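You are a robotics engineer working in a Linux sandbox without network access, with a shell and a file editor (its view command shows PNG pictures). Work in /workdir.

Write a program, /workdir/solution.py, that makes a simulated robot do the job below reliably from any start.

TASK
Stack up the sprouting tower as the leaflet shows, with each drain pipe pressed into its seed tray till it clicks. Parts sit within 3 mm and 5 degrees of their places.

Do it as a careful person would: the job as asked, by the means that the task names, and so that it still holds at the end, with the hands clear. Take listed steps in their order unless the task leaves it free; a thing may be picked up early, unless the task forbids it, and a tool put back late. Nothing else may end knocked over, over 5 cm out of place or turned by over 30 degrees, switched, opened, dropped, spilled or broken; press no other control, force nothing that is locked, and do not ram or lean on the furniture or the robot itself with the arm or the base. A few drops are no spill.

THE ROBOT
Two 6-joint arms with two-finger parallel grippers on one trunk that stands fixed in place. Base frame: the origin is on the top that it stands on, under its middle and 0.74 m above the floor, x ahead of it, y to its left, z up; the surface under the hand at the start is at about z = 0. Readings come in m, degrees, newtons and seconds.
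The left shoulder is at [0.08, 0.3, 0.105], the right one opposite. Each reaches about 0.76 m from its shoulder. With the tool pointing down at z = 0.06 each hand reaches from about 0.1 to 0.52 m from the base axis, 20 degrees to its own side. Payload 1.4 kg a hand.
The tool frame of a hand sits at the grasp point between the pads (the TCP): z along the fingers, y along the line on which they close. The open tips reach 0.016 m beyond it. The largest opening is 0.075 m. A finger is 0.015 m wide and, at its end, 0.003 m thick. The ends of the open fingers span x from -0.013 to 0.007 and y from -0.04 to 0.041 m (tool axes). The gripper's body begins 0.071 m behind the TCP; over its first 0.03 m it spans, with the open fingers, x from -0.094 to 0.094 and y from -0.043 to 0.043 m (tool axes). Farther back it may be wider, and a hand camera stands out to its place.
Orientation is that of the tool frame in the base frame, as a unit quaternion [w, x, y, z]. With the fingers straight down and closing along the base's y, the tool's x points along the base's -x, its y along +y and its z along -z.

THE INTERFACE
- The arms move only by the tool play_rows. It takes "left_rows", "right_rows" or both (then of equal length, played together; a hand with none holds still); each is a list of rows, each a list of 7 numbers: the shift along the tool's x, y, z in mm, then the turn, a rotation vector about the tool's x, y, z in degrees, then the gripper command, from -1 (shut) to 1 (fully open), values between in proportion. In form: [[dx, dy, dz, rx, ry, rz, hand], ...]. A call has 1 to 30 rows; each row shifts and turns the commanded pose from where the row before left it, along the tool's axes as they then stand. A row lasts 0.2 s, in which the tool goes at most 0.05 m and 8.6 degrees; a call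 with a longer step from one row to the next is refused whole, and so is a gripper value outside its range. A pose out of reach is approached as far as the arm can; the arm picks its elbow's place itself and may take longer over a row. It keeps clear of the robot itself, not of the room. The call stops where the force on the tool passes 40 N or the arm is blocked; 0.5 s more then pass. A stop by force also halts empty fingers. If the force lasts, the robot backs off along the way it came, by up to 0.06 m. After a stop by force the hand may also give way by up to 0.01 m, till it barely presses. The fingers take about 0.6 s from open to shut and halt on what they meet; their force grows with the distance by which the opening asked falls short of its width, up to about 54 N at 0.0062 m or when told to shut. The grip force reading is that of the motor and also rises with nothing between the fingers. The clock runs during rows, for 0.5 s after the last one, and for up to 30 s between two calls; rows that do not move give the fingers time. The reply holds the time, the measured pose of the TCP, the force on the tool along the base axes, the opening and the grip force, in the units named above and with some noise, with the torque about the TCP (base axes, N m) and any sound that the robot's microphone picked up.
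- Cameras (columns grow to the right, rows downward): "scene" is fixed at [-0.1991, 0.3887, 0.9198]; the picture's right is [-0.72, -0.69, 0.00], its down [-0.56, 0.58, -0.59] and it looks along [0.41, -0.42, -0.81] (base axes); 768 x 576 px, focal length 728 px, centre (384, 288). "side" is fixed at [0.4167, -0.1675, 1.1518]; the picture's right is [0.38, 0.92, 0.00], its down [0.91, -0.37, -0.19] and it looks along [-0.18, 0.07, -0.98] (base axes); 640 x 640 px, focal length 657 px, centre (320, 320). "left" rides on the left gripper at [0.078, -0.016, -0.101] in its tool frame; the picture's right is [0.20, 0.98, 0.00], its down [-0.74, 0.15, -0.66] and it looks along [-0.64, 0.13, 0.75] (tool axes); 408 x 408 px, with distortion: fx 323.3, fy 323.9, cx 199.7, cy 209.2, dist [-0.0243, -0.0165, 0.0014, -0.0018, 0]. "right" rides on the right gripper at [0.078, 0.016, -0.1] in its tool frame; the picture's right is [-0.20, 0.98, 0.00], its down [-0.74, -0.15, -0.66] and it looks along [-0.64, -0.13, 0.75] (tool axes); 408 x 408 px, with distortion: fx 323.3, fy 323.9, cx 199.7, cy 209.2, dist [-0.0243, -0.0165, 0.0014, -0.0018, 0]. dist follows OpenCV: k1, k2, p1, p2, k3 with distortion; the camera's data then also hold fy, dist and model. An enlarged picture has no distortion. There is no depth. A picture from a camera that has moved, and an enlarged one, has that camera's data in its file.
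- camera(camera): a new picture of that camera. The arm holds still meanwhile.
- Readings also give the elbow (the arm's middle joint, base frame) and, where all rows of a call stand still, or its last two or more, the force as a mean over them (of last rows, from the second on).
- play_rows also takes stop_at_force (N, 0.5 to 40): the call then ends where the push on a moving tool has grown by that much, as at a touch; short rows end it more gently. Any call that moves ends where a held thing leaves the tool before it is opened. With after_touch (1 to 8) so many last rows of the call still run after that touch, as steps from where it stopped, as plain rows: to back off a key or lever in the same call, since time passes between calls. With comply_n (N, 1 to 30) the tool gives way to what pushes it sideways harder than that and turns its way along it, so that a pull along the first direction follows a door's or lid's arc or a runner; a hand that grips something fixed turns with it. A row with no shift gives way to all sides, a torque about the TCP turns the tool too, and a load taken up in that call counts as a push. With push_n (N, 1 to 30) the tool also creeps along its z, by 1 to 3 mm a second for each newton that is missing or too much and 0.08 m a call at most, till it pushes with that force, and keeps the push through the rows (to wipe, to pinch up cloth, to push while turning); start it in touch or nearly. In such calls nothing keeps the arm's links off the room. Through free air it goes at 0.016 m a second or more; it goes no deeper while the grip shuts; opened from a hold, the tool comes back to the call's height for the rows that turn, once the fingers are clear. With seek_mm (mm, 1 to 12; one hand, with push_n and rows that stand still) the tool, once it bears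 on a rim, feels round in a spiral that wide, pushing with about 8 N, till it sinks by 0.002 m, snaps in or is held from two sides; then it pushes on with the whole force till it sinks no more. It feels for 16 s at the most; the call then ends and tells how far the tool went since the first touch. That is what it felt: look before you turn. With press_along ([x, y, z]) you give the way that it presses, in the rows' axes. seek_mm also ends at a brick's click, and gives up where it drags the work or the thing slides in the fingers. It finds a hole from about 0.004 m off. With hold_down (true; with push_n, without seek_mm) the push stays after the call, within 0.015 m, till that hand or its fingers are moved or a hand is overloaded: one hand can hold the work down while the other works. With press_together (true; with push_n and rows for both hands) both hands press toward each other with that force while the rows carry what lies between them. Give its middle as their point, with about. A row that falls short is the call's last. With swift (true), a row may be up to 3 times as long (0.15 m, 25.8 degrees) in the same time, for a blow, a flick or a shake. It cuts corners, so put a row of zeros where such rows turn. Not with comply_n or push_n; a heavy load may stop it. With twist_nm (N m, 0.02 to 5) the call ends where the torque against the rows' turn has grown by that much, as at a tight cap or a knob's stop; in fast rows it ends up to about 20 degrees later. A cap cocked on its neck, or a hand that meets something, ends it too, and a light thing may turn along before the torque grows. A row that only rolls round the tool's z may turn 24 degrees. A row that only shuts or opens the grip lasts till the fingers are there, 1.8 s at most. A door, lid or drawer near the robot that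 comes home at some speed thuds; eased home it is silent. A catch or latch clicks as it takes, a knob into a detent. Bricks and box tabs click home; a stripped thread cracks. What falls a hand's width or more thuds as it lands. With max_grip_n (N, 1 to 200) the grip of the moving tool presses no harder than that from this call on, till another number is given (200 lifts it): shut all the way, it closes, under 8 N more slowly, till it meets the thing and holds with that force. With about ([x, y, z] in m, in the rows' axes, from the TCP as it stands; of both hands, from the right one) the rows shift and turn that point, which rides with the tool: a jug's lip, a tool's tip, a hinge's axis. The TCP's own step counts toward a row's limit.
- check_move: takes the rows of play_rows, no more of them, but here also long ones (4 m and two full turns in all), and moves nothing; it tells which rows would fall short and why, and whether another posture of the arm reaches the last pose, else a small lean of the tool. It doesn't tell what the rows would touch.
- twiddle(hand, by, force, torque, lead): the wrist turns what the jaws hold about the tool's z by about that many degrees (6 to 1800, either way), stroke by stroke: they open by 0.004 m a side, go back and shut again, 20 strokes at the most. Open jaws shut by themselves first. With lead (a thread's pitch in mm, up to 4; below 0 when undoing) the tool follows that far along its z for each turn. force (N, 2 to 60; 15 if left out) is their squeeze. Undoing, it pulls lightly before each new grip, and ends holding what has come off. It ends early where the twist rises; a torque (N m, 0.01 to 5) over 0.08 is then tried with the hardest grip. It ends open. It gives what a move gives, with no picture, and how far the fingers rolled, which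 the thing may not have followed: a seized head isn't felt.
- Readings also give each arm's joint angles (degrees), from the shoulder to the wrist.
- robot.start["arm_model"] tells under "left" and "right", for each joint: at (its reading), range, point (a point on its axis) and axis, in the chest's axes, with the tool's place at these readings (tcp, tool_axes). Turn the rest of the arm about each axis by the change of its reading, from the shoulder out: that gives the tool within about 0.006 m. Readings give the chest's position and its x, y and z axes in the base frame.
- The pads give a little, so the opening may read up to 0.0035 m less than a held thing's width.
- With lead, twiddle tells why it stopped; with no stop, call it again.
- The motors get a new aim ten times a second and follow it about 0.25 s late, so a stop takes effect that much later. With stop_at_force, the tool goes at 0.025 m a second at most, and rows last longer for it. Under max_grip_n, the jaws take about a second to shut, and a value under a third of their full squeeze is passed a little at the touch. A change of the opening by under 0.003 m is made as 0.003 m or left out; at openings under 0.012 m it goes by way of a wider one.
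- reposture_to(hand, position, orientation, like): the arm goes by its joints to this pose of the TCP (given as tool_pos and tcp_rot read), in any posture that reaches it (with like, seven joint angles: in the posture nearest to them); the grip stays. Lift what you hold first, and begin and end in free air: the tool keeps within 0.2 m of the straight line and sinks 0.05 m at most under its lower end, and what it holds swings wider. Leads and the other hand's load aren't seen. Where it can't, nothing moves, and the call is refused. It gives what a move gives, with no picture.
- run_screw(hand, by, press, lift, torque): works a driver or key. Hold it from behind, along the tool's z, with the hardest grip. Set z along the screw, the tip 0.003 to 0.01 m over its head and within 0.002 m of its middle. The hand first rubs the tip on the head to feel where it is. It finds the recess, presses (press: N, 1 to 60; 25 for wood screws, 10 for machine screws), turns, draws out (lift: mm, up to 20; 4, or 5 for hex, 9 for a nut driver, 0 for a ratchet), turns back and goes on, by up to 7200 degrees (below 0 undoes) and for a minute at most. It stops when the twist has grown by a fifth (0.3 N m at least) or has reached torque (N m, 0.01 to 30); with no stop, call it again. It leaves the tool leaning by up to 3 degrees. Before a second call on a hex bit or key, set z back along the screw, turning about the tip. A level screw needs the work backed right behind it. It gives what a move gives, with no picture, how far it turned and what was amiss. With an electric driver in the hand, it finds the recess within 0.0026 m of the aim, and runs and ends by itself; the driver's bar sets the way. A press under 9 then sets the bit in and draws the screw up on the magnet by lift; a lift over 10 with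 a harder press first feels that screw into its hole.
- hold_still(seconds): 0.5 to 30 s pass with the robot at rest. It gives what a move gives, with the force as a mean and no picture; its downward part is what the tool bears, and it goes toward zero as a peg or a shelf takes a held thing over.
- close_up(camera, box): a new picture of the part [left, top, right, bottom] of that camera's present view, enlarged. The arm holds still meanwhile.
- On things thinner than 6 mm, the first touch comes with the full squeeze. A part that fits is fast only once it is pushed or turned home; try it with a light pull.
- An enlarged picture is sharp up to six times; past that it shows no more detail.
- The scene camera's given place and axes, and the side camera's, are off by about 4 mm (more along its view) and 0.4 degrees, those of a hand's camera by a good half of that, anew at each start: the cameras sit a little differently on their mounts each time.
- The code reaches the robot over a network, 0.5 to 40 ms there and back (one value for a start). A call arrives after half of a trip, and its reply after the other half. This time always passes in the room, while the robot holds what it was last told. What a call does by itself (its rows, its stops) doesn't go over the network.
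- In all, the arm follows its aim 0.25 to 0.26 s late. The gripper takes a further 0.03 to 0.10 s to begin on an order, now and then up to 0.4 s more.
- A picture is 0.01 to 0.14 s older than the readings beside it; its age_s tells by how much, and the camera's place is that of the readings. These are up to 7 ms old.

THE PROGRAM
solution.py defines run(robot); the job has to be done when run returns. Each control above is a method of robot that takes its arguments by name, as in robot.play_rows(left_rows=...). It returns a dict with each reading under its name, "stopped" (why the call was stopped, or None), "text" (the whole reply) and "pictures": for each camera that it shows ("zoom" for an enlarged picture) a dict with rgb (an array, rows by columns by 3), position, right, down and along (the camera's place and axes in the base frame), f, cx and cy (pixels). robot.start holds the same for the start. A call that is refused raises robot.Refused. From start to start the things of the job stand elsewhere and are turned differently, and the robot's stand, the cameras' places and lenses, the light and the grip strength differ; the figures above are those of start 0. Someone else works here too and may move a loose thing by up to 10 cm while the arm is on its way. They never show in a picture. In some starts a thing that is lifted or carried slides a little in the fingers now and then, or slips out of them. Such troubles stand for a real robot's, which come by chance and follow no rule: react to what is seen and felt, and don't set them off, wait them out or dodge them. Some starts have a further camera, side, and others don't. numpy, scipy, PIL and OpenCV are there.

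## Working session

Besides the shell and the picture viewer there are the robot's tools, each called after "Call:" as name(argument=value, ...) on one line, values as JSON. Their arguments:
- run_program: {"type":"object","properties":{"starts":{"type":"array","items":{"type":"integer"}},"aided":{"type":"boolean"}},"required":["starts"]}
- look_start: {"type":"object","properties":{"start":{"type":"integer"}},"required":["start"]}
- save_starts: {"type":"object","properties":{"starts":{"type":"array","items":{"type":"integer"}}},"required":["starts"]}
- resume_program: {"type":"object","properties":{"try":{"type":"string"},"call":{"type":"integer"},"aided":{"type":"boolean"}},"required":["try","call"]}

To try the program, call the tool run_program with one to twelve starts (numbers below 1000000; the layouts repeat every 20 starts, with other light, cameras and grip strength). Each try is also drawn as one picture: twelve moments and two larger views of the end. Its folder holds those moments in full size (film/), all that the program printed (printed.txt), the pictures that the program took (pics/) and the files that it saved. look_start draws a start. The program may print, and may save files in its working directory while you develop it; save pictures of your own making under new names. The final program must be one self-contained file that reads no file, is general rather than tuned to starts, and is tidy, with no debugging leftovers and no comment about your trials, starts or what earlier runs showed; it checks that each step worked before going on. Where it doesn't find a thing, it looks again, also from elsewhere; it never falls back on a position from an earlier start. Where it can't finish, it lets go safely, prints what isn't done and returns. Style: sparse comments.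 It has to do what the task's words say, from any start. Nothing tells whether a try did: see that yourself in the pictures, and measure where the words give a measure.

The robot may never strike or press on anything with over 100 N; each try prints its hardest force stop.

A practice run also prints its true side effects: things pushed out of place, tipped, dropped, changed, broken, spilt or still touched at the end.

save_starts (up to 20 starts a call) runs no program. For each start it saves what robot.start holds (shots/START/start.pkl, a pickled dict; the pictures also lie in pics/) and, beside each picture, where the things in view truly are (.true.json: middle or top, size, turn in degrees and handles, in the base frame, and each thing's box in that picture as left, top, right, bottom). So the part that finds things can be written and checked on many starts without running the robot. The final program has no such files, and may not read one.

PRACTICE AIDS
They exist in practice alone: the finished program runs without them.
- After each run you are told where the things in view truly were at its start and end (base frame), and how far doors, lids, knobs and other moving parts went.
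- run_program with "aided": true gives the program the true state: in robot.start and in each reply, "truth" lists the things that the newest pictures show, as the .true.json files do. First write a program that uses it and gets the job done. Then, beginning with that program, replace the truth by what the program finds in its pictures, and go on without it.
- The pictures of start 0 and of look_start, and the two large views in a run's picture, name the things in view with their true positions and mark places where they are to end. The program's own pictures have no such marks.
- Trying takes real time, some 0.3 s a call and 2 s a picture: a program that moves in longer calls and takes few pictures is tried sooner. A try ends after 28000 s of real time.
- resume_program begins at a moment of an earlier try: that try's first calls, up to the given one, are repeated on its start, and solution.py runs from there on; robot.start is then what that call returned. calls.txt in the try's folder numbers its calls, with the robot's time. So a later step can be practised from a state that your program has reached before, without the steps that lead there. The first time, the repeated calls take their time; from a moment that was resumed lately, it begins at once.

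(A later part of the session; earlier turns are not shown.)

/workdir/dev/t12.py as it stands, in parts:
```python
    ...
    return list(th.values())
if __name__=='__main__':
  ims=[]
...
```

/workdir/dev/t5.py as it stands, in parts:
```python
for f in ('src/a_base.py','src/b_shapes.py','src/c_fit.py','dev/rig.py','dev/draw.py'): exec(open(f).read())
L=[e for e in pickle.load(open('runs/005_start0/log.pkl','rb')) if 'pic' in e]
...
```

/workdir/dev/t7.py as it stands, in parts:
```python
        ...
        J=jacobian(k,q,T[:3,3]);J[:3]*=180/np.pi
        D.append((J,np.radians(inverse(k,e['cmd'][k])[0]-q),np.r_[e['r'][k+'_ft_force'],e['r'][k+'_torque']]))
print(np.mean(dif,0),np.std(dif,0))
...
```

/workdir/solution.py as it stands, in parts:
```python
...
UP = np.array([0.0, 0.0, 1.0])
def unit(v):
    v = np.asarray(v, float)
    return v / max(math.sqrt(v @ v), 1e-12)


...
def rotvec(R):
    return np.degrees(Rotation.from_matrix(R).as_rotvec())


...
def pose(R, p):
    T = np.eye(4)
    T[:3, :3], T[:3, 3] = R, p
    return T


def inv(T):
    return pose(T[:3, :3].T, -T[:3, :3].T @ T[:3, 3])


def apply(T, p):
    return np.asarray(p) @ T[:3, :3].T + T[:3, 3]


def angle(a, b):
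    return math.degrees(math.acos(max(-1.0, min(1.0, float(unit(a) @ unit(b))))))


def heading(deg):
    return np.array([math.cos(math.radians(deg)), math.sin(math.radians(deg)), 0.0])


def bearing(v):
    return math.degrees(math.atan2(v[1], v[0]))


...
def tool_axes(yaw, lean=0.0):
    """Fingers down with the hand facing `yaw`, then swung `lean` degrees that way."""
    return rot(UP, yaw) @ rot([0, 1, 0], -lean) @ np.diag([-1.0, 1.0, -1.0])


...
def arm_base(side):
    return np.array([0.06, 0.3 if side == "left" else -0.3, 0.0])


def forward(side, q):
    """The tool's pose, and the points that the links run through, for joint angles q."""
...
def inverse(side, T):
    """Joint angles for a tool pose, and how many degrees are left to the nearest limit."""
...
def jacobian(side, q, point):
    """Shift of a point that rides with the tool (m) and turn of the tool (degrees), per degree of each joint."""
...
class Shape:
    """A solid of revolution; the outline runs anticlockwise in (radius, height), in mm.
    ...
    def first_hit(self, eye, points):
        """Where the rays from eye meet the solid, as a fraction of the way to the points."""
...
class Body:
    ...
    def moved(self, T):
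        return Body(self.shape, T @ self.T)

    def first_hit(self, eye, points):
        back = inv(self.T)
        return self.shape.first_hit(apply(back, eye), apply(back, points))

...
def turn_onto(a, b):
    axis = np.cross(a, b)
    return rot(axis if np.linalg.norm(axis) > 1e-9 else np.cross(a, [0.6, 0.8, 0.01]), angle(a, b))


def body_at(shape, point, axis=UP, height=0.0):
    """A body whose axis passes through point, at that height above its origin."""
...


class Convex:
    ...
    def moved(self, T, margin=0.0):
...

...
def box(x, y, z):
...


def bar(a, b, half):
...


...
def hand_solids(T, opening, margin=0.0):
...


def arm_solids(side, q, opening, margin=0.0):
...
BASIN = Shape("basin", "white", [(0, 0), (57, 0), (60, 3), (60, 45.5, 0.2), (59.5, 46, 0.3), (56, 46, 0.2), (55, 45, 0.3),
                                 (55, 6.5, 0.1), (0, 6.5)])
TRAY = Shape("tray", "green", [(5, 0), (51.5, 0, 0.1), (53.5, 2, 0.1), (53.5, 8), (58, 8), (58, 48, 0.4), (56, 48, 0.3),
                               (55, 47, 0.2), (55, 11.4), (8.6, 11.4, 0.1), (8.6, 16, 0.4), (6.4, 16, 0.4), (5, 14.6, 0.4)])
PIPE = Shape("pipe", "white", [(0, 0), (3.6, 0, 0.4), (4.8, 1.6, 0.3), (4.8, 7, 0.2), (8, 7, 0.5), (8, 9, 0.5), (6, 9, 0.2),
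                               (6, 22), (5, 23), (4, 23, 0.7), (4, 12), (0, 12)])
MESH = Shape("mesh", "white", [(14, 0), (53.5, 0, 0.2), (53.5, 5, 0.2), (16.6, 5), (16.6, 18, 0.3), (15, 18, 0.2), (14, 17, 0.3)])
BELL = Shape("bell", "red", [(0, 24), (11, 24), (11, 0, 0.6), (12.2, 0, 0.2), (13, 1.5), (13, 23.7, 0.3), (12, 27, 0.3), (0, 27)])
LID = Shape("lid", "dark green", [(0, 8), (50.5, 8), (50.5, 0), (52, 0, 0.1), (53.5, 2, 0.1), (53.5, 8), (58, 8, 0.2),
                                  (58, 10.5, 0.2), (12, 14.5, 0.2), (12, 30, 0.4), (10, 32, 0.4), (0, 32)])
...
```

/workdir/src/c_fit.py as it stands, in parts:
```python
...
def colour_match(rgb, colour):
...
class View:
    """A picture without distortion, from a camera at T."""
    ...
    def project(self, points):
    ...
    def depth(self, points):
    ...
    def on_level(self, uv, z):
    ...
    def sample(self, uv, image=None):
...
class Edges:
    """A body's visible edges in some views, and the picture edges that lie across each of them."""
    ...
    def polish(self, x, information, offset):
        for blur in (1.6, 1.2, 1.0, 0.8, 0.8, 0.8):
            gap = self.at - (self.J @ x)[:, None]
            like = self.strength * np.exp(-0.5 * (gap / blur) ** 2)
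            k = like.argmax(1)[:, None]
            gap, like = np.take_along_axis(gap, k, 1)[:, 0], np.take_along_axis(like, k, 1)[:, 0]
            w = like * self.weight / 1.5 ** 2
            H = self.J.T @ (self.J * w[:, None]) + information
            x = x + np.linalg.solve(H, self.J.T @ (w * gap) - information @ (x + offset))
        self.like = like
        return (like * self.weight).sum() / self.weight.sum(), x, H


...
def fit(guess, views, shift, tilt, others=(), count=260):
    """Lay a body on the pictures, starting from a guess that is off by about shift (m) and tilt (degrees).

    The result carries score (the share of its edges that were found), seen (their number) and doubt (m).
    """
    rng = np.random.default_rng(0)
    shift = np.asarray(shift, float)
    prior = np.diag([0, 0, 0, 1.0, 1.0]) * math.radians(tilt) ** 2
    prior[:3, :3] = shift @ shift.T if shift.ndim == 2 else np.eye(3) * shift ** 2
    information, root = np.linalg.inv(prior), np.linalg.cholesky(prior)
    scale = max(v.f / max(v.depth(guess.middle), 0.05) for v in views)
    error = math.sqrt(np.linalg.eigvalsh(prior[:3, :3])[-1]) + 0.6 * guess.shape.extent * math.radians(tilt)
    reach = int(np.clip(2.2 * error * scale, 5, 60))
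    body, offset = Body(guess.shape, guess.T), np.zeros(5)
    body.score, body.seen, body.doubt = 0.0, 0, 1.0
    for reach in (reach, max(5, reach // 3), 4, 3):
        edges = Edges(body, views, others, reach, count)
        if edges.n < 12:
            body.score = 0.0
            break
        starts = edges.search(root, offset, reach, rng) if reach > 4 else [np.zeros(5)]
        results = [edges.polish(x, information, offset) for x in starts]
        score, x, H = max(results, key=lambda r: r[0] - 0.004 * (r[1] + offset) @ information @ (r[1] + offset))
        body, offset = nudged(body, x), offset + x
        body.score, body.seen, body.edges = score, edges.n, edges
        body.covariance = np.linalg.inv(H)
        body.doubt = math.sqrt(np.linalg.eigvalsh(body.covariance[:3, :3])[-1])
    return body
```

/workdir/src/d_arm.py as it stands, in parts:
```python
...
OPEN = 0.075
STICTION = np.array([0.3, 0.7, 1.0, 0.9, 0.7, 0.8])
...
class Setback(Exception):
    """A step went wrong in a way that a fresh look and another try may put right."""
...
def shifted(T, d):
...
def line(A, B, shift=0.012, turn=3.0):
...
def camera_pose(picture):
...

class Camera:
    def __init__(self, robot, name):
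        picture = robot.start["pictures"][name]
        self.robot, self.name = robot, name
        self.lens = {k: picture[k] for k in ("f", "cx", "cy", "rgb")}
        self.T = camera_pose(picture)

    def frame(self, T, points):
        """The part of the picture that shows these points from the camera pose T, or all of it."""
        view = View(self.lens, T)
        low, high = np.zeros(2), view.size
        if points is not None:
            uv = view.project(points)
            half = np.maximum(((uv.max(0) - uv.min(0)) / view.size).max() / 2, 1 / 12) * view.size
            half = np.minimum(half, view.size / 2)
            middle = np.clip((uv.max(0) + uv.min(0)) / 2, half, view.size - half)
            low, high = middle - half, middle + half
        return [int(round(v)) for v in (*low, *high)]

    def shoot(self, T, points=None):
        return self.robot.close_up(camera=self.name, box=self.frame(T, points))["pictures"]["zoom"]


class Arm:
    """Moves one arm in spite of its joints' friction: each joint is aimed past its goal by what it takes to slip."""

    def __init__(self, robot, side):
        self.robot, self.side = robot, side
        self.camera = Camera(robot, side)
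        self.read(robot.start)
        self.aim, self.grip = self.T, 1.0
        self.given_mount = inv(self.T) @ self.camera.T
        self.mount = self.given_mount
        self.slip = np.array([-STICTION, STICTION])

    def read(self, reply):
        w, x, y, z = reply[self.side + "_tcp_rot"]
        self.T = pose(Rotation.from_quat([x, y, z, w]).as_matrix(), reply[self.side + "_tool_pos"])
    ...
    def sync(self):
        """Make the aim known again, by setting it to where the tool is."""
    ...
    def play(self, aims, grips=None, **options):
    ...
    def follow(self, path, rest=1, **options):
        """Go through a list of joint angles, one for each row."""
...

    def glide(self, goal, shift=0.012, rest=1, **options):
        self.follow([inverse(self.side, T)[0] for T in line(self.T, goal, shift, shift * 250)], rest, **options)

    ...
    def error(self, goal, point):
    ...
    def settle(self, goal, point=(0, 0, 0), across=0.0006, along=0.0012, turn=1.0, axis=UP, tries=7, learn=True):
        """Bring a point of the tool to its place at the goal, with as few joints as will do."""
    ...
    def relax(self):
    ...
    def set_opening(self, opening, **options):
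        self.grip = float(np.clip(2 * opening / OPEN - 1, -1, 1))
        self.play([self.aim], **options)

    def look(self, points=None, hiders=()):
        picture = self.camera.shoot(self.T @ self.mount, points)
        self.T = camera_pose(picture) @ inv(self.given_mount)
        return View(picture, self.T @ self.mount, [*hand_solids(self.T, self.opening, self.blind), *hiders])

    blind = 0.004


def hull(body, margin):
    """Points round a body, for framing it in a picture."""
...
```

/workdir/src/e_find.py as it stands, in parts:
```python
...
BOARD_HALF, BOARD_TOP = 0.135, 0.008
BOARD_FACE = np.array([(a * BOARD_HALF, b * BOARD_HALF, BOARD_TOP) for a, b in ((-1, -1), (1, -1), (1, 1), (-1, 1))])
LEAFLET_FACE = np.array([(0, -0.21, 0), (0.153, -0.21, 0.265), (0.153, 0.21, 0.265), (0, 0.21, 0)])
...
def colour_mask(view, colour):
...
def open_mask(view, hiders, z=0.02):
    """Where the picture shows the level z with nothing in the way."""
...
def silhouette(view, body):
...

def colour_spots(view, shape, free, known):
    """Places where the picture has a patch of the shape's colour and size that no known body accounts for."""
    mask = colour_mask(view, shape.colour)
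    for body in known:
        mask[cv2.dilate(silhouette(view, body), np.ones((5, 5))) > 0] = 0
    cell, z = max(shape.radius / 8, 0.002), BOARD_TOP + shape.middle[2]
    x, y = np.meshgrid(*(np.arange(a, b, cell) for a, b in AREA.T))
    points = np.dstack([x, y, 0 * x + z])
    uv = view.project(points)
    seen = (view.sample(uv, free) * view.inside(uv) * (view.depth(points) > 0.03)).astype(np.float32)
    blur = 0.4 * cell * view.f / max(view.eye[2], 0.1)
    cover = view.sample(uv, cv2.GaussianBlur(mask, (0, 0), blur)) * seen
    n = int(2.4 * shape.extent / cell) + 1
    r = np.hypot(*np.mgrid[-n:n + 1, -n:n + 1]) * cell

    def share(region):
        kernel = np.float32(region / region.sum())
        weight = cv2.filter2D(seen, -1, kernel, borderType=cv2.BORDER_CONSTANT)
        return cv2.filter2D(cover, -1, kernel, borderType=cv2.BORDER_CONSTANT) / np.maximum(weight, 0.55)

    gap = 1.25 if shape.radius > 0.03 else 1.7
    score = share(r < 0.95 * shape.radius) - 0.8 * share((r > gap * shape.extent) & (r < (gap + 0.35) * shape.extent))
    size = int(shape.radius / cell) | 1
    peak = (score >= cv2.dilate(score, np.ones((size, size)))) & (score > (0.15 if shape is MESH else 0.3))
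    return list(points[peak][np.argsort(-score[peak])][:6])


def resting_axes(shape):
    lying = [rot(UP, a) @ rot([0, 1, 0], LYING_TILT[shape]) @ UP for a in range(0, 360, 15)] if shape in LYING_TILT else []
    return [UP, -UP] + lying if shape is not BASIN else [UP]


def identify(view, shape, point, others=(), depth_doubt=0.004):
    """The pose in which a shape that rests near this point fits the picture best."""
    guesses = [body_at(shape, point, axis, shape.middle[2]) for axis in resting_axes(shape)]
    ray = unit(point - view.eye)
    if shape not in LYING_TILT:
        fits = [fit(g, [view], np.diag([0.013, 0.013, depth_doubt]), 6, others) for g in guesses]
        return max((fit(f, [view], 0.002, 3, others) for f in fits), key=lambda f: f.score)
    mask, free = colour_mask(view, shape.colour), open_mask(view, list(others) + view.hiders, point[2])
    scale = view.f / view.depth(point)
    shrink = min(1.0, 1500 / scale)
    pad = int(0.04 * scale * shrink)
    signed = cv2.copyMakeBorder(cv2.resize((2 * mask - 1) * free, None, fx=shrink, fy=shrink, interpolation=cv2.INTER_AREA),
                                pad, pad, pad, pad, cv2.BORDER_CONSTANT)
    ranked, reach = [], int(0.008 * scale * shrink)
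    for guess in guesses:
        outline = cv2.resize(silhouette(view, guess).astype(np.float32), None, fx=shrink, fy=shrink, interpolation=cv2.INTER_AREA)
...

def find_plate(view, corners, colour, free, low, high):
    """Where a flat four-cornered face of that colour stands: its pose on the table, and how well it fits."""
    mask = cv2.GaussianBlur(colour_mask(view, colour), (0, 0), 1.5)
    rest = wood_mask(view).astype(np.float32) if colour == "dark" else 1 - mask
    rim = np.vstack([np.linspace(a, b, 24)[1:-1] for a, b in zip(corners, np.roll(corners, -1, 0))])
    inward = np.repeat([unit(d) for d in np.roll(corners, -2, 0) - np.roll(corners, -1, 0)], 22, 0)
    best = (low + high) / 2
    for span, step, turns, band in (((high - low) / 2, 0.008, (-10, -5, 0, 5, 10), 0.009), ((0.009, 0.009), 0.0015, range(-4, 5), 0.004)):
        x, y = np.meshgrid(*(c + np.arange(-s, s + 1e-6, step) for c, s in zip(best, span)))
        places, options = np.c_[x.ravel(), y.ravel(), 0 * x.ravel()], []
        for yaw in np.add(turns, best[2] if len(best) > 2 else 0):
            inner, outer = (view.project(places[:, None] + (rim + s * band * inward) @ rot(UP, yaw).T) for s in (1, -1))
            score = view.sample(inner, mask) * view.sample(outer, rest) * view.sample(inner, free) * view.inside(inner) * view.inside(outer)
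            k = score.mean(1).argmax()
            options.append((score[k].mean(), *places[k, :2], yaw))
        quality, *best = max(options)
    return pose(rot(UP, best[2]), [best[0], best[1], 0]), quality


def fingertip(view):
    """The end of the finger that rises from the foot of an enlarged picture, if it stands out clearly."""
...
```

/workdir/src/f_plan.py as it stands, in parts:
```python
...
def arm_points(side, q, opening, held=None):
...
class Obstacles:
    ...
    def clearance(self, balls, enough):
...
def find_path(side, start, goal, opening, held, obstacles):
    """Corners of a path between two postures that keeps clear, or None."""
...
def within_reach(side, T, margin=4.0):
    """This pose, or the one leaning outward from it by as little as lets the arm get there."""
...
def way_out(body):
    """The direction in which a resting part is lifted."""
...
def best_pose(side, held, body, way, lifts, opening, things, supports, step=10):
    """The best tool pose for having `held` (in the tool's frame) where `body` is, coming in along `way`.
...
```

```bash
cd /workdir && python3 - <<'E'
s=open('src/c_fit.py').read()
s=s.replace('''        body.score, body.seen, body.edges = score, edges.n, edges
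''','''        body.score, body.seen, body.support = score, edges.n, (score - 0.3) * edges.weight.sum()
''').replace("    body.score, body.seen, body.doubt = 0.0, 0, 1.0\n","    body.score, body.seen, body.support, body.doubt = 0.0, 0, 0.0, 1.0\n")
s=s.replace("        self.like = like\n","")
open('src/c_fit.py','w').write(s)

s=open('src/e_find.py').read()
s=s.replace('''        return max((fit(f, [view], 0.002, 3, others) for f in fits), key=lambda f: f.score)
''','''        return max((fit(f, [view], 0.002, 3, others) for f in fits), key=lambda f: f.support * (1 if f.axis[2] > 0 else 0.75))
''')
s=s.replace('''def find_plate(''','''def greenness(view, body):
    """Above zero for the trays' yellowish green, below zero for the lid's."""
    r, g, b = view.rgb[(silhouette(view, body) > 0) & (colour_match(view.rgb, "green") > 0.9)].T
    return float(np.clip((np.median((r - b) / g) - 0.08) / 0.06, -1, 1)) if len(g) else 0.0


def share_seen(view, body, free):
    uv = view.project(apply(body.T, body.shape.rings(12)))[None]
    return float((view.sample(uv, free) * view.inside(uv)).mean()) if view.depth(body.middle) > 0.04 else 0.0


def find_plate(''')
open('src/e_find.py','w').write(s)

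s=open('src/d_arm.py').read()
i,j=s.index('class Camera:'),s.index('class Arm:')
s=s[:i]+'''class Camera:
    """offset is how far things appear in it from where the room's map has them."""

    def __init__(self, robot, name):
        picture = robot.start["pictures"][name]
        self.robot, self.name, self.offset = robot, name, np.zeros(3)
        self.lens = {k: picture[k] for k in ("f", "cx", "cy", "rgb")}
        self.T = camera_pose(picture)

    def shoot(self, T, points):
        """A picture of the part of the view that shows these points from the camera pose T, or of all of it."""
        view = View(self.lens, T)
        low, high = np.zeros(2), view.size
        if points is not None:
            uv = view.project(points)
            half = np.clip(((uv.max(0) - uv.min(0)) / view.size).max() / 2, 1 / 12, 1 / 2) * view.size
            middle = np.clip((uv.max(0) + uv.min(0)) / 2, half, view.size - half)
            low, high = middle - half, middle + half
        return self.robot.close_up(camera=self.name, box=[int(round(v)) for v in (*low, *high)])["pictures"]["zoom"]

    def look(self, points=None, hiders=()):
        return View(self.shoot(self.T, points), self.T, hiders)


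'''+s[j:]
s=s.replace('''        self.slip = np.array([-STICTION, STICTION])
''','''        self.slip = np.array([-STICTION, STICTION])
        self.offset, self.blind = np.zeros(3), 0.005
        self.hold = self.held = self.exit = None
''')
s=s.replace('''
    blind = 0.004
''','')
s=s.replace('''    def glide(self,''','''    def sweep(self, corners):
        path = []
        for a, b in zip(corners, corners[1:]):
            n = int(np.abs((b - a) * [1, 1, 0.9, 0.8, 0.7, 0.6]).max() / 3.5) + 2
            path += [a + (b - a) * (1 - math.cos(math.pi * (k + 1) / n)) / 2 for k in range(n)]
        self.follow(path, 2)

    def glide(self,''')
s=s.replace('''class Arm:
    """Moves one arm in spite of its joints' friction: each joint is aimed past its goal by what it takes to slip."""
''','''class Arm:
    """Moves one arm in spite of its joints' friction: each joint is aimed past its goal by what it takes to slip.

    held is the part in the fingers, in the tool's frame; exit is the shift that takes the hand out of a tight place.
    """
''')
open('src/d_arm.py','w').write(s)
E
cat > src/g_room.py <<'E'


# ---------------------------------------------------------------- the map of the room

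COUNT = {BASIN: 1, TRAY: 3, PIPE: 3, MESH: 3, BELL: 3, LID: 1}
TABLE = box((-1, 2), (-2, 2), (-0.2, 0))
MAST = [bar([0, 0, 0], [0, 0, 0.06], 0.045), bar([-0.01, 0, 0.1], [-0.15, 0, 0.8], 0.03)]
BOARD = box((-BOARD_HALF, BOARD_HALF), (-BOARD_HALF, BOARD_HALF), (0, BOARD_TOP))
SOCKET = Shape("socket", "dark", [(5.3, 0), (9, 0), (9, 9), (5.3, 9)])
SOCKET_PLACES = [(-0.045, y, BOARD_TOP) for y in (-0.028, -0.072, -0.116)]
STAND = Convex(np.vstack([LEAFLET_FACE, LEAFLET_FACE[[0, 3]] + [0.2, 0, 0]]))
BEHIND_STAND = box((0.22, 0.5), (-1.2, 1.2), (0, 1))
BESIDE_BOARD = box((-0.5, 0.5), (0.33, 0.9), (0, 0.1))


def translation(d):
    return pose(np.eye(3), d)


class Room:
    """Where things are, as the first camera that saw them has it."""

    def __init__(self):
        self.loose, self.tower = [], []
        self.plates = {}
        self.supports, self.fixtures, self.screens = [TABLE], list(MAST), list(MAST)

    def find_furniture(self, view, offset):
        free = open_mask(view, view.hiders)
        for name, face, colour, low, high in (("leaflet", LEAFLET_FACE, "white", (0.35, -0.35), (0.68, 0.1)),
                                              ("tray board", BOARD_FACE, "dark", (0.2, -0.08), (0.5, 0.3)),
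                                              ("mesh board", BOARD_FACE, "dark", (0.2, -0.58), (0.5, -0.2))):
            if self.plates.get(name, (None, 0))[1] < 0.3:
                T, quality = find_plate(view, face, colour, free, np.array(low), np.array(high))
                if quality > self.plates.get(name, (None, 0.2 if colour == "white" else 0.1))[1]:
                    self.plates[name] = (shifted(T, -offset * [1, 1, 0]), quality)
        places = {name: T for name, (T, _) in self.plates.items()}
        self.supports = [TABLE] + [BOARD.moved(T) for name, T in places.items() if name != "leaflet"]
        self.fixtures, self.screens = list(MAST), list(MAST)
        if "leaflet" in places:
            self.screens.append(STAND.moved(places["leaflet"], 0.006))
            self.fixtures += [STAND.moved(places["leaflet"], 0.003), BEHIND_STAND.moved(places["leaflet"])]
        if "tray board" in places:
            self.fixtures += [body_at(SOCKET, apply(places["tray board"], p)) for p in SOCKET_PLACES]
            self.fixtures.append(BESIDE_BOARD.moved(places["tray board"]))

    def parts(self, shape):
        return [b for b in self.loose if b.shape is shape]

    def missing(self):
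        return [shape for shape, n in COUNT.items() if sum(b.shape is shape for b in self.loose + self.tower) < n]

    def grounded(self, body, eye):
        """The body, slid along the line of sight till it rests on the table or a board."""
        ray = (body.middle - eye) / (eye[2] - body.middle[2])
        rings, supports = apply(body.T, body.shape.rings()), Obstacles(self.supports)
        for drop in np.arange(-0.02, 0.02, 0.0005):
            if supports.clearance(np.c_[rings + ray * drop, np.zeros(len(rings))], 0.001) < 0.0003:
                return body.moved(translation(ray * drop))
        return body

    def recognise(self, eye, view, group, spot, others):
        """Take a closer look at a patch of colour; gives the part that it is, if any."""
        close = eye.look(hull(body_at(group[0], spot, UP, group[0].middle[2]), 0.014), view.hiders)
        options = []
        for shape in group:
            point = close.on_level(close.project(spot), 0.005 + eye.offset[2] + shape.middle[2])
            body = identify(close, shape, point, others, 0.006)
            if body is not None and body.score > 0.5 and body.seen > 60:
                colour = {TRAY: 0.25, LID: -0.25}.get(shape, 0) * greenness(close, body)
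                options.append((body.score + colour, body))
        if options:
            rank, body = max(options, key=lambda o: o[0])
            if rank > 0.55 and share_seen(close, body, open_mask(close, view.hiders)) > 0.45:
                return body

    def take_in(self, eye, hiders, points=None, reference=False):
        """Bring the map up to date with a picture from a camera or a hand."""
        view = eye.look(points, hiders + [s.moved(translation(eye.offset)) for s in self.screens])
        if not reference:
            self.register(eye, view)
        shift = translation(eye.offset)
        standing = [b.moved(shift) for b in self.tower]
        free, found, fresh = open_mask(view, view.hiders + standing), [], []
        for group in ((TRAY, LID), (MESH, BASIN), (BELL,), (PIPE,)):
            known = {b: b.moved(shift) for b in self.loose if b.shape in group}
            for part, body in known.items():
                if self.still_there(view, body, free, found):
                    found.append(body)
                    fresh.append(part)
            for spot in colour_spots(view, group[0], free, standing + found):
                if all(np.linalg.norm((spot - b.middle)[:2]) > 0.9 * b.shape.radius for b in found if b.shape in group):
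                    body = self.recognise(eye, view, group, spot, standing + found)
                    if body is not None and not any(self.overlap(body, b) for b in standing + found):
                        found.append(body)
                        fresh.append(self.grounded(body.moved(inv(shift)), view.eye - eye.offset))
        stale = [b for b in self.loose if b not in fresh and not any(self.overlap(b, f) for f in fresh)]
        stale.sort(key=lambda b: share_seen(view, b.moved(shift), free))
        self.loose = []
        for body in fresh + stale:
            if body.shape in self.missing():
                self.loose.append(body)

    @staticmethod
    def overlap(a, b):
        return np.linalg.norm(a.middle - b.middle) < (0.06 if min(a.extent, b.extent) > 0.03 else 0.011)

    @staticmethod
    def still_there(view, body, free, others):
        if share_seen(view, body, free) < 0.35:
            return False
        if body.extent > 0.03:
            seen = fit(body, [view], 0.004, 3, others)
            return seen.score > 0.45 and np.linalg.norm(seen.middle - body.middle) < 0.012
        inside = (silhouette(view, body) > 0) * free
        return (colour_mask(view, body.shape.colour) * inside).sum() > 0.45 * inside.sum()

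    def register(self, eye, view):
        """Learn a camera's offset from the large parts that it sees."""
        free, offsets = open_mask(view, view.hiders), []
        for part in self.loose + self.tower[:1] * (len(self.tower) == 1):
            body = part.moved(translation(eye.offset))
            if body.extent > 0.03 and share_seen(view, body, free) > 0.6:
                seen = fit(body, [view], np.diag([0.01, 0.01, 0.003]), 4)
                if seen.score > 0.55:
                    offsets.append(seen.middle - part.middle)
        if offsets:
            eye.offset = np.clip(np.median(offsets, 0), -0.02, 0.02) * [1, 1, 0]
E
cat > src/h_job.py <<'E'


# ---------------------------------------------------------------- the job

STEPS = [TRAY, PIPE, MESH, BELL] * 3 + [LID]
FOOT, FLOOR, BOSS, PLUG = 0.008, 0.0114, 0.016, 0.007
STIFFNESS = np.array([80.0, 80.0, 80.0, 10.0, 10.0, 10.0])


def seat_of(shape, base):
    """The height of a part's seat over the origin of the basin or tray that takes it, how far above the seat it
    first meets an edge, and how far above the seat the fingers let it go."""
    if shape in (TRAY, LID):
        return base.shape.high - FOOT, FOOT, 0.0
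    return {PIPE: (BOSS - PLUG, PLUG, 0.0), MESH: (FLOOR, TRAY.high - FLOOR, 0.0), BELL: (FLOOR, 0.021, 0.0065)}[shape]


def aligned(T, held, point, axis):
    """The tool pose next to T that puts the held part's origin at a point, along an axis."""
    body = held.moved(T)
    R = turn_onto(body.axis, axis)
    return pose(R, point - R @ body.origin) @ T


def offset_in(base, body):
    """A body's distance from another's axis, its height along it, and the angle between their axes."""
    p = apply(inv(base.T), body.origin)
    return math.hypot(p[0], p[1]), p[2], angle(base.axis, body.axis)


def rest_posture(side, outward, radius=0.22, height=0.2, lean=20):
    yaw = outward if side == "left" else -outward
    return inverse(side, pose(tool_axes(yaw, lean), arm_base(side) + heading(yaw) * radius + UP * height))[0]


class Job:
    def __init__(self, robot):
        self.room = Room()
        self.left, self.right = Arm(robot, "left"), Arm(robot, "right")
        self.arms = [self.left, self.right]
        self.cameras = [Camera(robot, name) for name in ("scene", "side") if name in robot.start["pictures"]]
        self.rest = {arm: rest_posture(arm.side, 80) for arm in self.arms}
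        self.failed = []

    def other(self, arm):
        return self.left if arm is self.right else self.right

    def solids(self, arm, eye, margin=0.0):
        """An arm and its load, as another arm or a camera has them."""
        solids = arm_solids(arm.side, arm.q, arm.opening, margin) + ([arm.held.moved(arm.T)] if arm.held else [])
        return [s.moved(translation(eye.offset - arm.offset)) for s in solids]

    def surroundings(self, arm, leave_out=(), partner=True):
        """The things that an arm must keep clear of, and the faces that they stand on."""
        room, shift = self.room, translation(arm.offset)
        things = [s.moved(shift) for s in room.fixtures + room.loose + room.tower if s not in leave_out]
        return things + (self.solids(self.other(arm), arm) if partner else []), [s.moved(shift) for s in room.supports]

    def travel(self, arm, goal, extra=()):
        things, supports = self.surroundings(arm)
        corners = find_path(arm.side, arm.q, goal, arm.opening, arm.held, Obstacles(things + supports + list(extra)))
        if corners is None:
            raise Setback(f"no free path for the {arm.side} arm")
        arm.sweep(corners)

    def hover(self, arm, T, way, least, most):
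        """Travel to a pose from which the tool can go straight in to T."""
        things, supports = self.surroundings(arm)
        obstacles, options = Obstacles(things + supports), []
        for lift in np.linspace(least, most, 4):
            above = within_reach(arm.side, shifted(T, way * lift))
            if above is not None:
                q = inverse(arm.side, above)[0]
                room = obstacles.clearance(arm_points(arm.side, q, arm.opening, arm.held), TRAVEL_ROOM)
                options.append((0.1 * lift - room, lift, q))
        if not options:
            raise Setback("the way in is out of reach")
        _, lift, q = min(options, key=lambda o: o[0])
        self.travel(arm, q)
        arm.exit = way * 0.0
        return lift

    def withdraw(self, arm, shift):
        arm.exit = None
        path = [within_reach(arm.side, T, 1.0) for T in line(arm.T, shifted(arm.T, shift), 0.008)]
        path = [inverse(arm.side, T)[0] for T in path if T is not None]
        if path:
            arm.follow(path)

    def park(self, arm):
        if np.abs(arm.q - self.rest[arm]).max() > 5:
            self.travel(arm, self.rest[arm])

    # ---- looking

    def calibrate(self, arm):
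        """Find where the hand's camera truly sits, from where it sees the fingertips."""
        rays, unknown = {}, [box((0.1, 0.7), (-0.8, 0.8), (0, 0.07))] * (not self.room.loose)
        for outward in (12, 55, 75, 0, -68, -80, 35, 100):
            self.travel(arm, rest_posture(arm.side, outward, 0.19, 0.17, 5), unknown)
            for s in {1, -1} - set(rays):
                tip = np.array([0.007, s * (arm.opening / 2 + 0.0016), 0.0155])
                view = arm.look(apply(arm.T, [tip]))
                uv = fingertip(view)
                if uv is not None:
                    ray = unit(view.ray(uv)) @ arm.T[:3, :3]
                    rays[s] = (np.eye(3) - np.outer(ray, ray), tip)
            if len(rays) == 2:
                eye = np.linalg.solve(sum(P for P, _ in rays.values()), sum(P @ tip for P, tip in rays.values()))
                if max(np.linalg.norm(P @ (eye - tip)) for P, tip in rays.values()) < 0.0004:
                    arm.mount, arm.blind = pose(arm.given_mount[:3, :3], eye), 0.0015
                    return
                rays = {}

    def glance(self, camera):
        hiders = [s for arm in self.arms for s in self.solids(arm, camera, 0.008)]
        self.room.take_in(camera, hiders, None, camera is self.cameras[0])

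    def survey(self, wanted=COUNT):
        """Look with one camera after another, till the wanted kinds of part are all accounted for."""
        def done():
            return not set(self.room.missing()) & set(wanted)

        for camera in self.cameras:
            self.glance(camera)
            if done():
                return
        for arm in self.arms:
            self.park(arm)
        for camera in self.cameras:
            self.glance(camera)
            if done():
                return
        looks = [(self.left, -35), (self.right, 15), (self.left, -65), (self.right, -40), (self.left, -8), (self.right, 50),
                 (self.right, -12), (self.right, -70)]
        for radius, lean in ((0.17, 3), (0.33, 10), (0.1, -10)):
            for arm, outward in looks:
                if not done():
                    self.park(self.other(arm))
                    self.travel(arm, rest_posture(arm.side, outward, radius, 0.17 if lean > 0 else 0.13, lean))
                    self.room.take_in(arm, self.solids(self.other(arm), arm, 0.008))

    def prepare(self):
        scene = self.cameras[0]

        def furniture(camera):
            hiders = [s for arm in self.arms for s in self.solids(arm, camera, 0.008)]
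            self.room.find_furniture(camera.look(None, hiders), camera.offset)

        furniture(scene)
        area = np.array([(x, y, 0.02) for x in np.linspace(0.18, 0.52, 8) for y in np.linspace(-0.55, 0.33, 20)])
        for arm in self.arms:
            arm.sync()
            self.calibrate(arm)
            options = [rest_posture(arm.side, a, r, 0.19, lean) for a in (70, 90) for r, lean in ((0.22, 20), (0.38, 25))]
            hidden = [np.min([s.first_hit(scene.T[:3, 3], area) for s in arm_solids(arm.side, q, OPEN)], 0) < 1 for q in options]
            self.rest[arm] = options[int(np.argmin(np.sum(hidden, 1) + np.array([0, 6, 1, 7])))]
            self.park(arm)
        for camera in self.cameras:
            furniture(camera)
            self.glance(camera)
        self.survey()
        basins = self.room.parts(BASIN)
        if not basins:
            raise Setback("the basin is nowhere to be seen")
        self.room.loose.remove(basins[0])
        self.room.tower = [body_at(BASIN, basins[0].origin)]

    # ---- choosing

    def base(self):
        return [b for b in self.room.tower if b.shape in (BASIN, TRAY)][-1]

    def placing(self, arm, held, opening):
        """The cost and the tool pose of putting a held part on its seat."""
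        base = self.base().moved(translation(arm.offset))
        height, entry, release = seat_of(held.shape, base)
        things, supports = self.surroundings(arm, self.room.tower[-1:] * (held.shape in (TRAY, LID)) or self.room.tower[-2:], False)
        if held.shape not in (TRAY, LID):
            things.append(base)
        seat = body_at(held.shape, base.at(height + release), base.axis)
        lifts = (entry - release + 0.008, entry + 0.025)
        cost, T = best_pose(arm.side, held, seat, base.axis, lifts, opening, Obstacles(things), Obstacles(supports))
        if T is not None and held.shape is PIPE:
            lever = jacobian(arm.side, inverse(arm.side, T)[0], seat.origin)[2, 3:5] * 180 / math.pi
            cost += (np.linalg.norm(lever) / 0.025) ** 2
        return cost, T

    def picking(self, arm, part, hold):
        body = part.moved(translation(arm.offset))
        things, supports = self.surroundings(arm, [part], False)
        lifts = (min(0.02, 1.3 * part.extent), 0.035, 0.05)
        return best_pose(arm.side, hold.body, body, way_out(body), lifts, hold.opening, Obstacles(things), Obstacles(supports))

    def choose(self, shape):
        """The part, arm and hold that do this step most easily."""
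        options, onward = [], {}
        for arm in self.arms:
            for hold in HOLDS[shape]:
                if hold.final:
                    onward[arm, hold] = self.placing(arm, hold.body, hold.opening)[0]
        for part in self.room.parts(shape):
            for arm in self.arms:
                passed_on = 3 + min(cost + h.cost for (a, h), cost in onward.items() if a is not arm)
                for hold in HOLDS[shape]:
                    cost = hold.cost + onward.get((arm, hold), passed_on)
                    cost += sum(2 + 2 * (a is arm and h is hold) for p, a, h in self.failed if Room.overlap(p, part))
                    if cost < min([o[0] for o in options], default=np.inf):
                        options.append((cost + self.picking(arm, part, hold)[0], part, arm, hold))
        cost, *choice = min(options, key=lambda o: o[0], default=(np.inf,))
        if cost == np.inf:
            raise Setback(f"no way to get at a {shape.name}")
        return choice

    # ---- taking

    def sight(self, arm, expected, others, hiders=()):
        """A first look at a part that should be near where it is expected."""
        if expected.extent > 0.03:
            view = arm.look(hull(expected, 0.025), hiders)
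            seen = max((fit(fit(expected, [view], s, 5, others), [view], 0.002, 2, others) for s in (0.006, 0.014)), key=lambda b: b.score)
            return seen if seen.score > 0.45 else None
        view = arm.look(hull(expected, 0.03), hiders)
        free = open_mask(view, view.hiders + [b for b in others if b.extent > 0.03], expected.middle[2])
        spots = colour_spots(view, expected.shape, free, [], expected.middle[2])
        for spot in sorted(spots, key=lambda p: np.linalg.norm(p - expected.middle))[:2]:
            if np.linalg.norm(spot - expected.middle) < 0.03:
                close = arm.look(hull(body_at(expected.shape, spot, UP, expected.shape.middle[2]), 0.008), hiders)
                seen = identify(close, expected.shape, spot, [b for b in others if b.extent > 0.03], 0.006)
                if seen is not None and seen.score > 0.55:
                    return fit(seen, [close], 0.001, 2)

    def close_in(self, arm, seen, T, hold, way, others, hiders=()):
        """Go in to the tool pose T at a part, correcting by sight on the way, and shut the fingers."""
        small = seen.extent < 0.03
        tolerance = {PIPE: 0.0007, BELL: 0.0009}.get(seen.shape, 0.0015)
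        outside = max(0.006, 0.004 + (0.016 if small else 0.02))
        tip = np.array([0, 0, 0.012])
        for lift in (outside + 0.012, outside, 0, 0, 0):
            goal = shifted(T, way * lift)
            goal = within_reach(arm.side, goal, 1.0) if lift > outside else goal
            if goal is None:
                continue
            if np.linalg.norm(goal[:3, 3] - arm.T[:3, 3]) > 0.004:
                arm.glide(goal, 0.008 if lift else 0.005)
            arm.exit = way * (0.05 - lift)
            if lift <= outside:
                arm.settle(goal, tip, tolerance, tolerance * (2.5 if lift else 1.3), 1.5, way, 5)
            now = fit(seen, [arm.look(hull(seen, 0.006), hiders)], 0.003 if lift else 0.0015, 3 if lift else 2, others)
            if now.score < 0.4 or np.linalg.norm(now.middle - seen.middle) > (0.012 if lift else 0.005):
                raise Setback(f"the {seen.shape.name} is not where it was")
            T, seen = now.T @ inv(seen.T) @ T, now
            miss = np.linalg.norm(arm.error(T, tip)[:3])
            if not lift and miss < 1.8 * tolerance:
                break
        else:
            if miss > 3 * tolerance:
                raise Setback(f"the fingers did not get round the {seen.shape.name}")
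        before = arm.T
        arm.set_opening(0)
        if not hold.width - 0.0042 < arm.opening < hold.width + (0.003 if small else 0.004) or arm.opening < 0.001:
            arm.set_opening(hold.opening)
            raise Setback(f"the fingers missed the {seen.shape.name}")
        arm.hold, arm.held = hold, seen.moved(inv(before))

    def check_load(self, arm, view=None, others=()):
        """See how the held part lies in the fingers now."""
        body = arm.held.moved(arm.T)
        view = view or arm.look(hull(body, 0.012))
        seen = fit(body, [view], 0.0015, 3, others)
        if seen.score < 0.55:
            wider = [fit(fit(body, [view], s, t, others), [view], 0.001, 2, others) for s, t in ((0.004, 8), (0.008, 18))]
            seen = max([seen] + wider, key=lambda b: b.score)
        if seen.score < 0.4:
            raise Setback(f"the {body.shape.name} can't be seen in the fingers")
        arm.held = seen.moved(inv(arm.T))
        return seen

    def fetch(self, shape):
        self.survey([shape])
        part, arm, hold = self.choose(shape)
        self.failed.append((part, arm, hold))
        self.park(self.other(arm))
        arm.set_opening(max(hold.opening, 0.04))
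        T = self.picking(arm, part, hold)[1]
        self.hover(arm, T, way_out(part), 0.045, 0.09)
        shift = translation(arm.offset)
        others = [b.moved(shift) for b in self.room.loose + self.room.tower if b is not part]
        seen = self.sight(arm, part.moved(shift), others)
        self.room.loose.remove(part)
        if seen is None:
            raise Setback(f"the {shape.name} has gone from its place")
        near = [b for b in self.room.parts(shape) if np.linalg.norm(b.middle + arm.offset - seen.middle) < np.linalg.norm(part.middle + arm.offset - seen.middle)]
        if near:
            self.room.loose[self.room.loose.index(near[0])], part = part, near[0]
        arm.offset = np.clip(seen.middle - part.middle, [-0.022, -0.022, -0.01], [0.022, 0.022, 0.01])
        part = seen.moved(translation(-arm.offset))
        self.room.loose.append(part)
        T = self.picking(arm, part, hold)[1]
        if T is None:
            raise Setback(f"the {shape.name} lies otherwise than thought")
        if np.linalg.norm(rotvec(T[:3, :3] @ arm.T[:3, :3].T)) > 25:
            self.hover(arm, T, way_out(part), 0.045, 0.09)
        arm.set_opening(hold.opening)
        others = [b.moved(translation(arm.offset)) for b in self.room.loose + self.room.tower if b is not part]
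        self.close_in(arm, seen, T, hold, way_out(seen), others)
        self.room.loose.remove(part)
        self.withdraw(arm, way_out(seen) * 0.06)
        self.check_load(arm)
        return arm

    def meeting(self, giver, taker):
        """Poses in mid air at which the taker can get the part from the giver."""
        shape, rng, options = giver.held.shape, np.random.default_rng(len(self.failed)), []
        holds = [(h.cost + self.placing(taker, h.body, h.opening)[0], h) for h in HOLDS[shape] if h.final]
        holds = [h for h in sorted(holds, key=lambda h: h[0])[:3] if h[0] < np.inf]
        around = [[Obstacles(s) for s in self.surroundings(arm, (), False)] for arm in (giver, taker)]
        toward = bearing(arm_base(taker.side) - arm_base(giver.side))
        for n in range(400):
            if len(options) > 12 or options and n > 120:
                break
            point = rng.uniform([0.2, -0.06, 0.13], [0.4, 0.14, 0.24])
            rise = math.radians(rng.uniform(0, 80))
            axis = heading(toward + rng.uniform(-70, 70)) * math.cos(rise) + UP * math.sin(rise)
            body = body_at(shape, point, axis)
            giving, G = best_pose(giver.side, giver.held, body, UP, (0.005,), OPEN / 2, *around[0], 20)
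            if G is None:
                continue
            q = inverse(giver.side, G)[0]
            if Obstacles(around[0][0].solids + around[0][1].solids).clearance(arm_points(giver.side, q, OPEN / 2), 0.03) < 0.03:
                continue
            partner = Obstacles(arm_solids(giver.side, q, giver.opening))
            for cost, hold in holds:
                taking, T = best_pose(taker.side, hold.body, body, axis, (0.05, 0.02), hold.opening, partner, around[1][1], 15)
                if T is not None and around[1][0].clearance(arm_points(taker.side, inverse(taker.side, T)[0], hold.opening), 0.025) >= 0.025:
                    upward = (T @ taker.mount)[2, 2]
                    options.append((cost + giving + taking + 2 * max(upward + 0.3, 0), q, hold, inv(G) @ T))
        if not options:
            raise Setback(f"no way to pass the {shape.name} from hand to hand")
        return min(options, key=lambda o: o[0])[1:]

    def hand_over(self, giver):
        taker = self.other(giver)
        q, hold, relative = self.meeting(giver, taker)
        planned = giver.held
        self.travel(giver, q)
        body = self.check_load(giver)
        shift = translation(taker.offset - giver.offset)
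        T, body = shift @ body.T @ inv(planned.T) @ relative, body.moved(shift)
        taker.set_opening(0.04)
        self.hover(taker, T, body.axis, 0.045, 0.06)
        view = taker.look(hull(body, 0.022))
        spot = nearest_patch(view, body)
        tries = [body] + ([body.moved(translation(spot - body.middle))] if spot is not None else [])
        view = taker.look(hull(tries[-1], 0.01))
        seen = max((fit(fit(b, [view], 0.005, 6), [view], 0.001, 2) for b in tries), key=lambda b: b.score)
        if seen.score < 0.35:
            raise Setback(f"the {body.shape.name} can't be seen in the other hand")
        correction = seen.T @ inv(body.T)
        hiders = hand_solids(correction @ shift @ giver.T, giver.opening, 0.001)
        seen = fit(seen, [View({"rgb": view.rgb, "f": view.f, "cx": view.centre[0], "cy": view.centre[1]}, view.T, view.hiders + hiders)], 0.002, 3)
        taker.set_opening(hold.opening)
        self.close_in(taker, seen, seen.T @ inv(body.T) @ T, hold, seen.axis, [], hiders)
        giver.hold = giver.held = None
        giver.set_opening(body.shape.radius * 2 + 0.018)
        self.withdraw(taker, seen.axis * 0.06)
        self.check_load(taker)
        self.park(giver)
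        return taker

    # ---- putting

    def sight_seat(self, arm, base, shift, tilt):
        """See the held part and the tray or basin that takes it; gives that base and the body to centre on."""
        shape, body = arm.held.shape, arm.held.moved(arm.T)
        inside = [b.moved(base.T @ inv(self.base().T)) for b in self.room.tower[self.room.tower.index(self.base()) + 1:]]
        views = [arm.look()]
        if body.extent < 0.03:
            views.append(arm.look(np.vstack([hull(body, 0.006), hull(body_at(BELL, base.at(0.005), base.axis), 0.006)])))
        if shape in (TRAY, LID):
            inside = []
        body = self.check_load(arm, views[-1], [base])
        base = fit(base, views[:1], shift, tilt, [body] + inside)
        base = fit(base, views, 0.0015, 1.5, [body] + inside)
        if base.score < 0.35:
            raise Setback("the tower is not where it was")
        if shape is BELL:
            mesh = fit(body_at(MESH, base.at(FLOOR), base.axis), views, 0.001, 1, [base, body, inside[0]])
            return base, body_at(TRAY, mesh.at(0.018), base.axis, FLOOR + 0.018)
        return base, base

    def place(self, arm):
        shape, hold = arm.held.shape, arm.hold
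        self.park(self.other(arm))
        T = self.placing(arm, arm.held, hold.opening)[1]
        if T is None:
            raise Setback(f"the {shape.name} can't be put in as it is held")
        base = self.base().moved(translation(arm.offset))
        height, entry, release = seat_of(shape, base)
        clear = base.shape.high - height - release
        self.hover(arm, T, base.axis, clear + 0.022, clear + 0.05)
        base, target = self.sight_seat(arm, base, 0.009, 4)
        arm.offset = base.origin - self.base().origin
        tolerance = {PIPE: 0.0006, BELL: 0.0006, MESH: 0.0008}.get(shape, 0.001)
        for n, gap in enumerate((0.012, 0.005, 0.004, 0.004, 0.004, 0.004)):
            T = aligned(T, arm.held, target.at(height + entry + gap), target.axis)
            if n < 2:
                arm.glide(T if n else within_reach(arm.side, T, 1.0), 0.008)
                arm.exit = base.axis * (clear + 0.025)
            if n:
                arm.settle(T, arm.held.origin, tolerance, 0.0018, 1.2, target.axis, 5)
            base, target = self.sight_seat(arm, base, 0.002, 1.5)
            aside, above, lean = offset_in(target, arm.held.moved(arm.T))
            print(f"   align {aside * 1e3:.1f} {(above - height - entry) * 1e3:.1f} {lean:.1f}")
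            if n and aside < 1.5 * tolerance and lean < 2.2:
                break
        T = aligned(arm.T, arm.held, target.at(height + release - 0.001), target.axis)
        arm.glide(T, 0.003, 2)
        if shape is PIPE:
            self.press(arm, -base.axis)
        base, target = self.sight_seat(arm, base, 0.0015, 1.5)
        aside, above, lean = offset_in(base, arm.held.moved(arm.T))
        print(f"   seated {aside * 1e3:.1f} {(above - height) * 1e3:.1f} {lean:.1f}")
        if above - height - release > 0.004:
            raise Setback(f"the {shape.name} did not go down to its seat")
        arm.hold = arm.held = None
        arm.set_opening(hold.opening)
        self.room.tower.append(body_at(shape, self.base().at(height)))
        self.withdraw(arm, base.axis * (clear + 0.035 if shape in (PIPE, MESH, BELL) else 0.05))
        arm.look()

    def press(self, arm, way):
        start, point = arm.q, apply(arm.T, arm.held.origin)
        for force in range(3, 31, 3):
            torque = jacobian(arm.side, arm.q, point)[:3].T @ way * force * 180 / math.pi
            lead = np.degrees(torque / STIFFNESS) + np.where(np.abs(torque) > 0.1 * force, np.sign(torque), 0) * STICTION
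            arm.play([forward(arm.side, start + lead)[0]] * 3)
            print("   press", force, np.round((apply(arm.T, arm.held.origin) - point) * 1e3, 1), np.round(arm.q - start, 1), arm.reply[arm.side + "_ft_force"], "click" in arm.reply["text"])
            if "click" in arm.reply["text"]:
                break
        arm.play(line(arm.aim, arm.relax(), 0.02))

    def back_off(self):
        for arm in self.arms:
            if arm.held is not None and arm.opening < max(0.001, arm.hold.width - 0.0075):
                arm.hold = arm.held = None
            if arm.exit is not None:
                self.withdraw(arm, arm.exit)

    def add(self, shape):
        self.failed = []
        for _ in range(3):
            try:
                arm = next((arm for arm in self.arms if arm.held), None) or self.fetch(shape)
                self.place(arm if arm.hold.final else self.hand_over(arm))
                return True
            except Setback as setback:
                print(f"{setback}; trying again")
                self.back_off()
        return False


def run(robot):
    job = Job(robot)
    job.prepare()
    for shape in STEPS:
        if not job.add(shape):
            print(f"Not done: the {shape.name}")
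            break
    for arm in job.arms:
        job.park(arm)
E
python3 - <<'E'
s=open('/workdir/src/e_find.py').read()
s=s.replace('def colour_spots(view, shape, free, known):','def colour_spots(view, shape, free, known, z=None):')
s=s.replace("cell, z = max(shape.radius / 8, 0.002), BOARD_TOP + shape.middle[2]","cell, z = max(shape.radius / 8, 0.002), BOARD_TOP + shape.middle[2] if z is None else z")
s=s.replace('''def resting_axes(''','''def nearest_patch(view, body):
    """Where a small body would be if it were the patch of its colour next to where it is expected."""
    scale = view.f / view.depth(body.middle)
    r = body.shape.radius * scale
    mask = colour_mask(view, body.shape.colour)
    score = cv2.GaussianBlur(mask, (0, 0), 0.6 * r) - cv2.GaussianBlur(mask, (0, 0), 2 * r)
    v, u = np.indices(mask.shape)
    at = view.project(body.middle)
    score *= np.exp(-0.5 * (np.hypot(u - at[0], v - at[1]) / (0.018 * scale)) ** 2)
    _, best, _, uv = cv2.minMaxLoc(score)
    if best > 0.1:
        return view.eye + view.ray(uv) * view.depth(body.middle)


def resting_axes(''')
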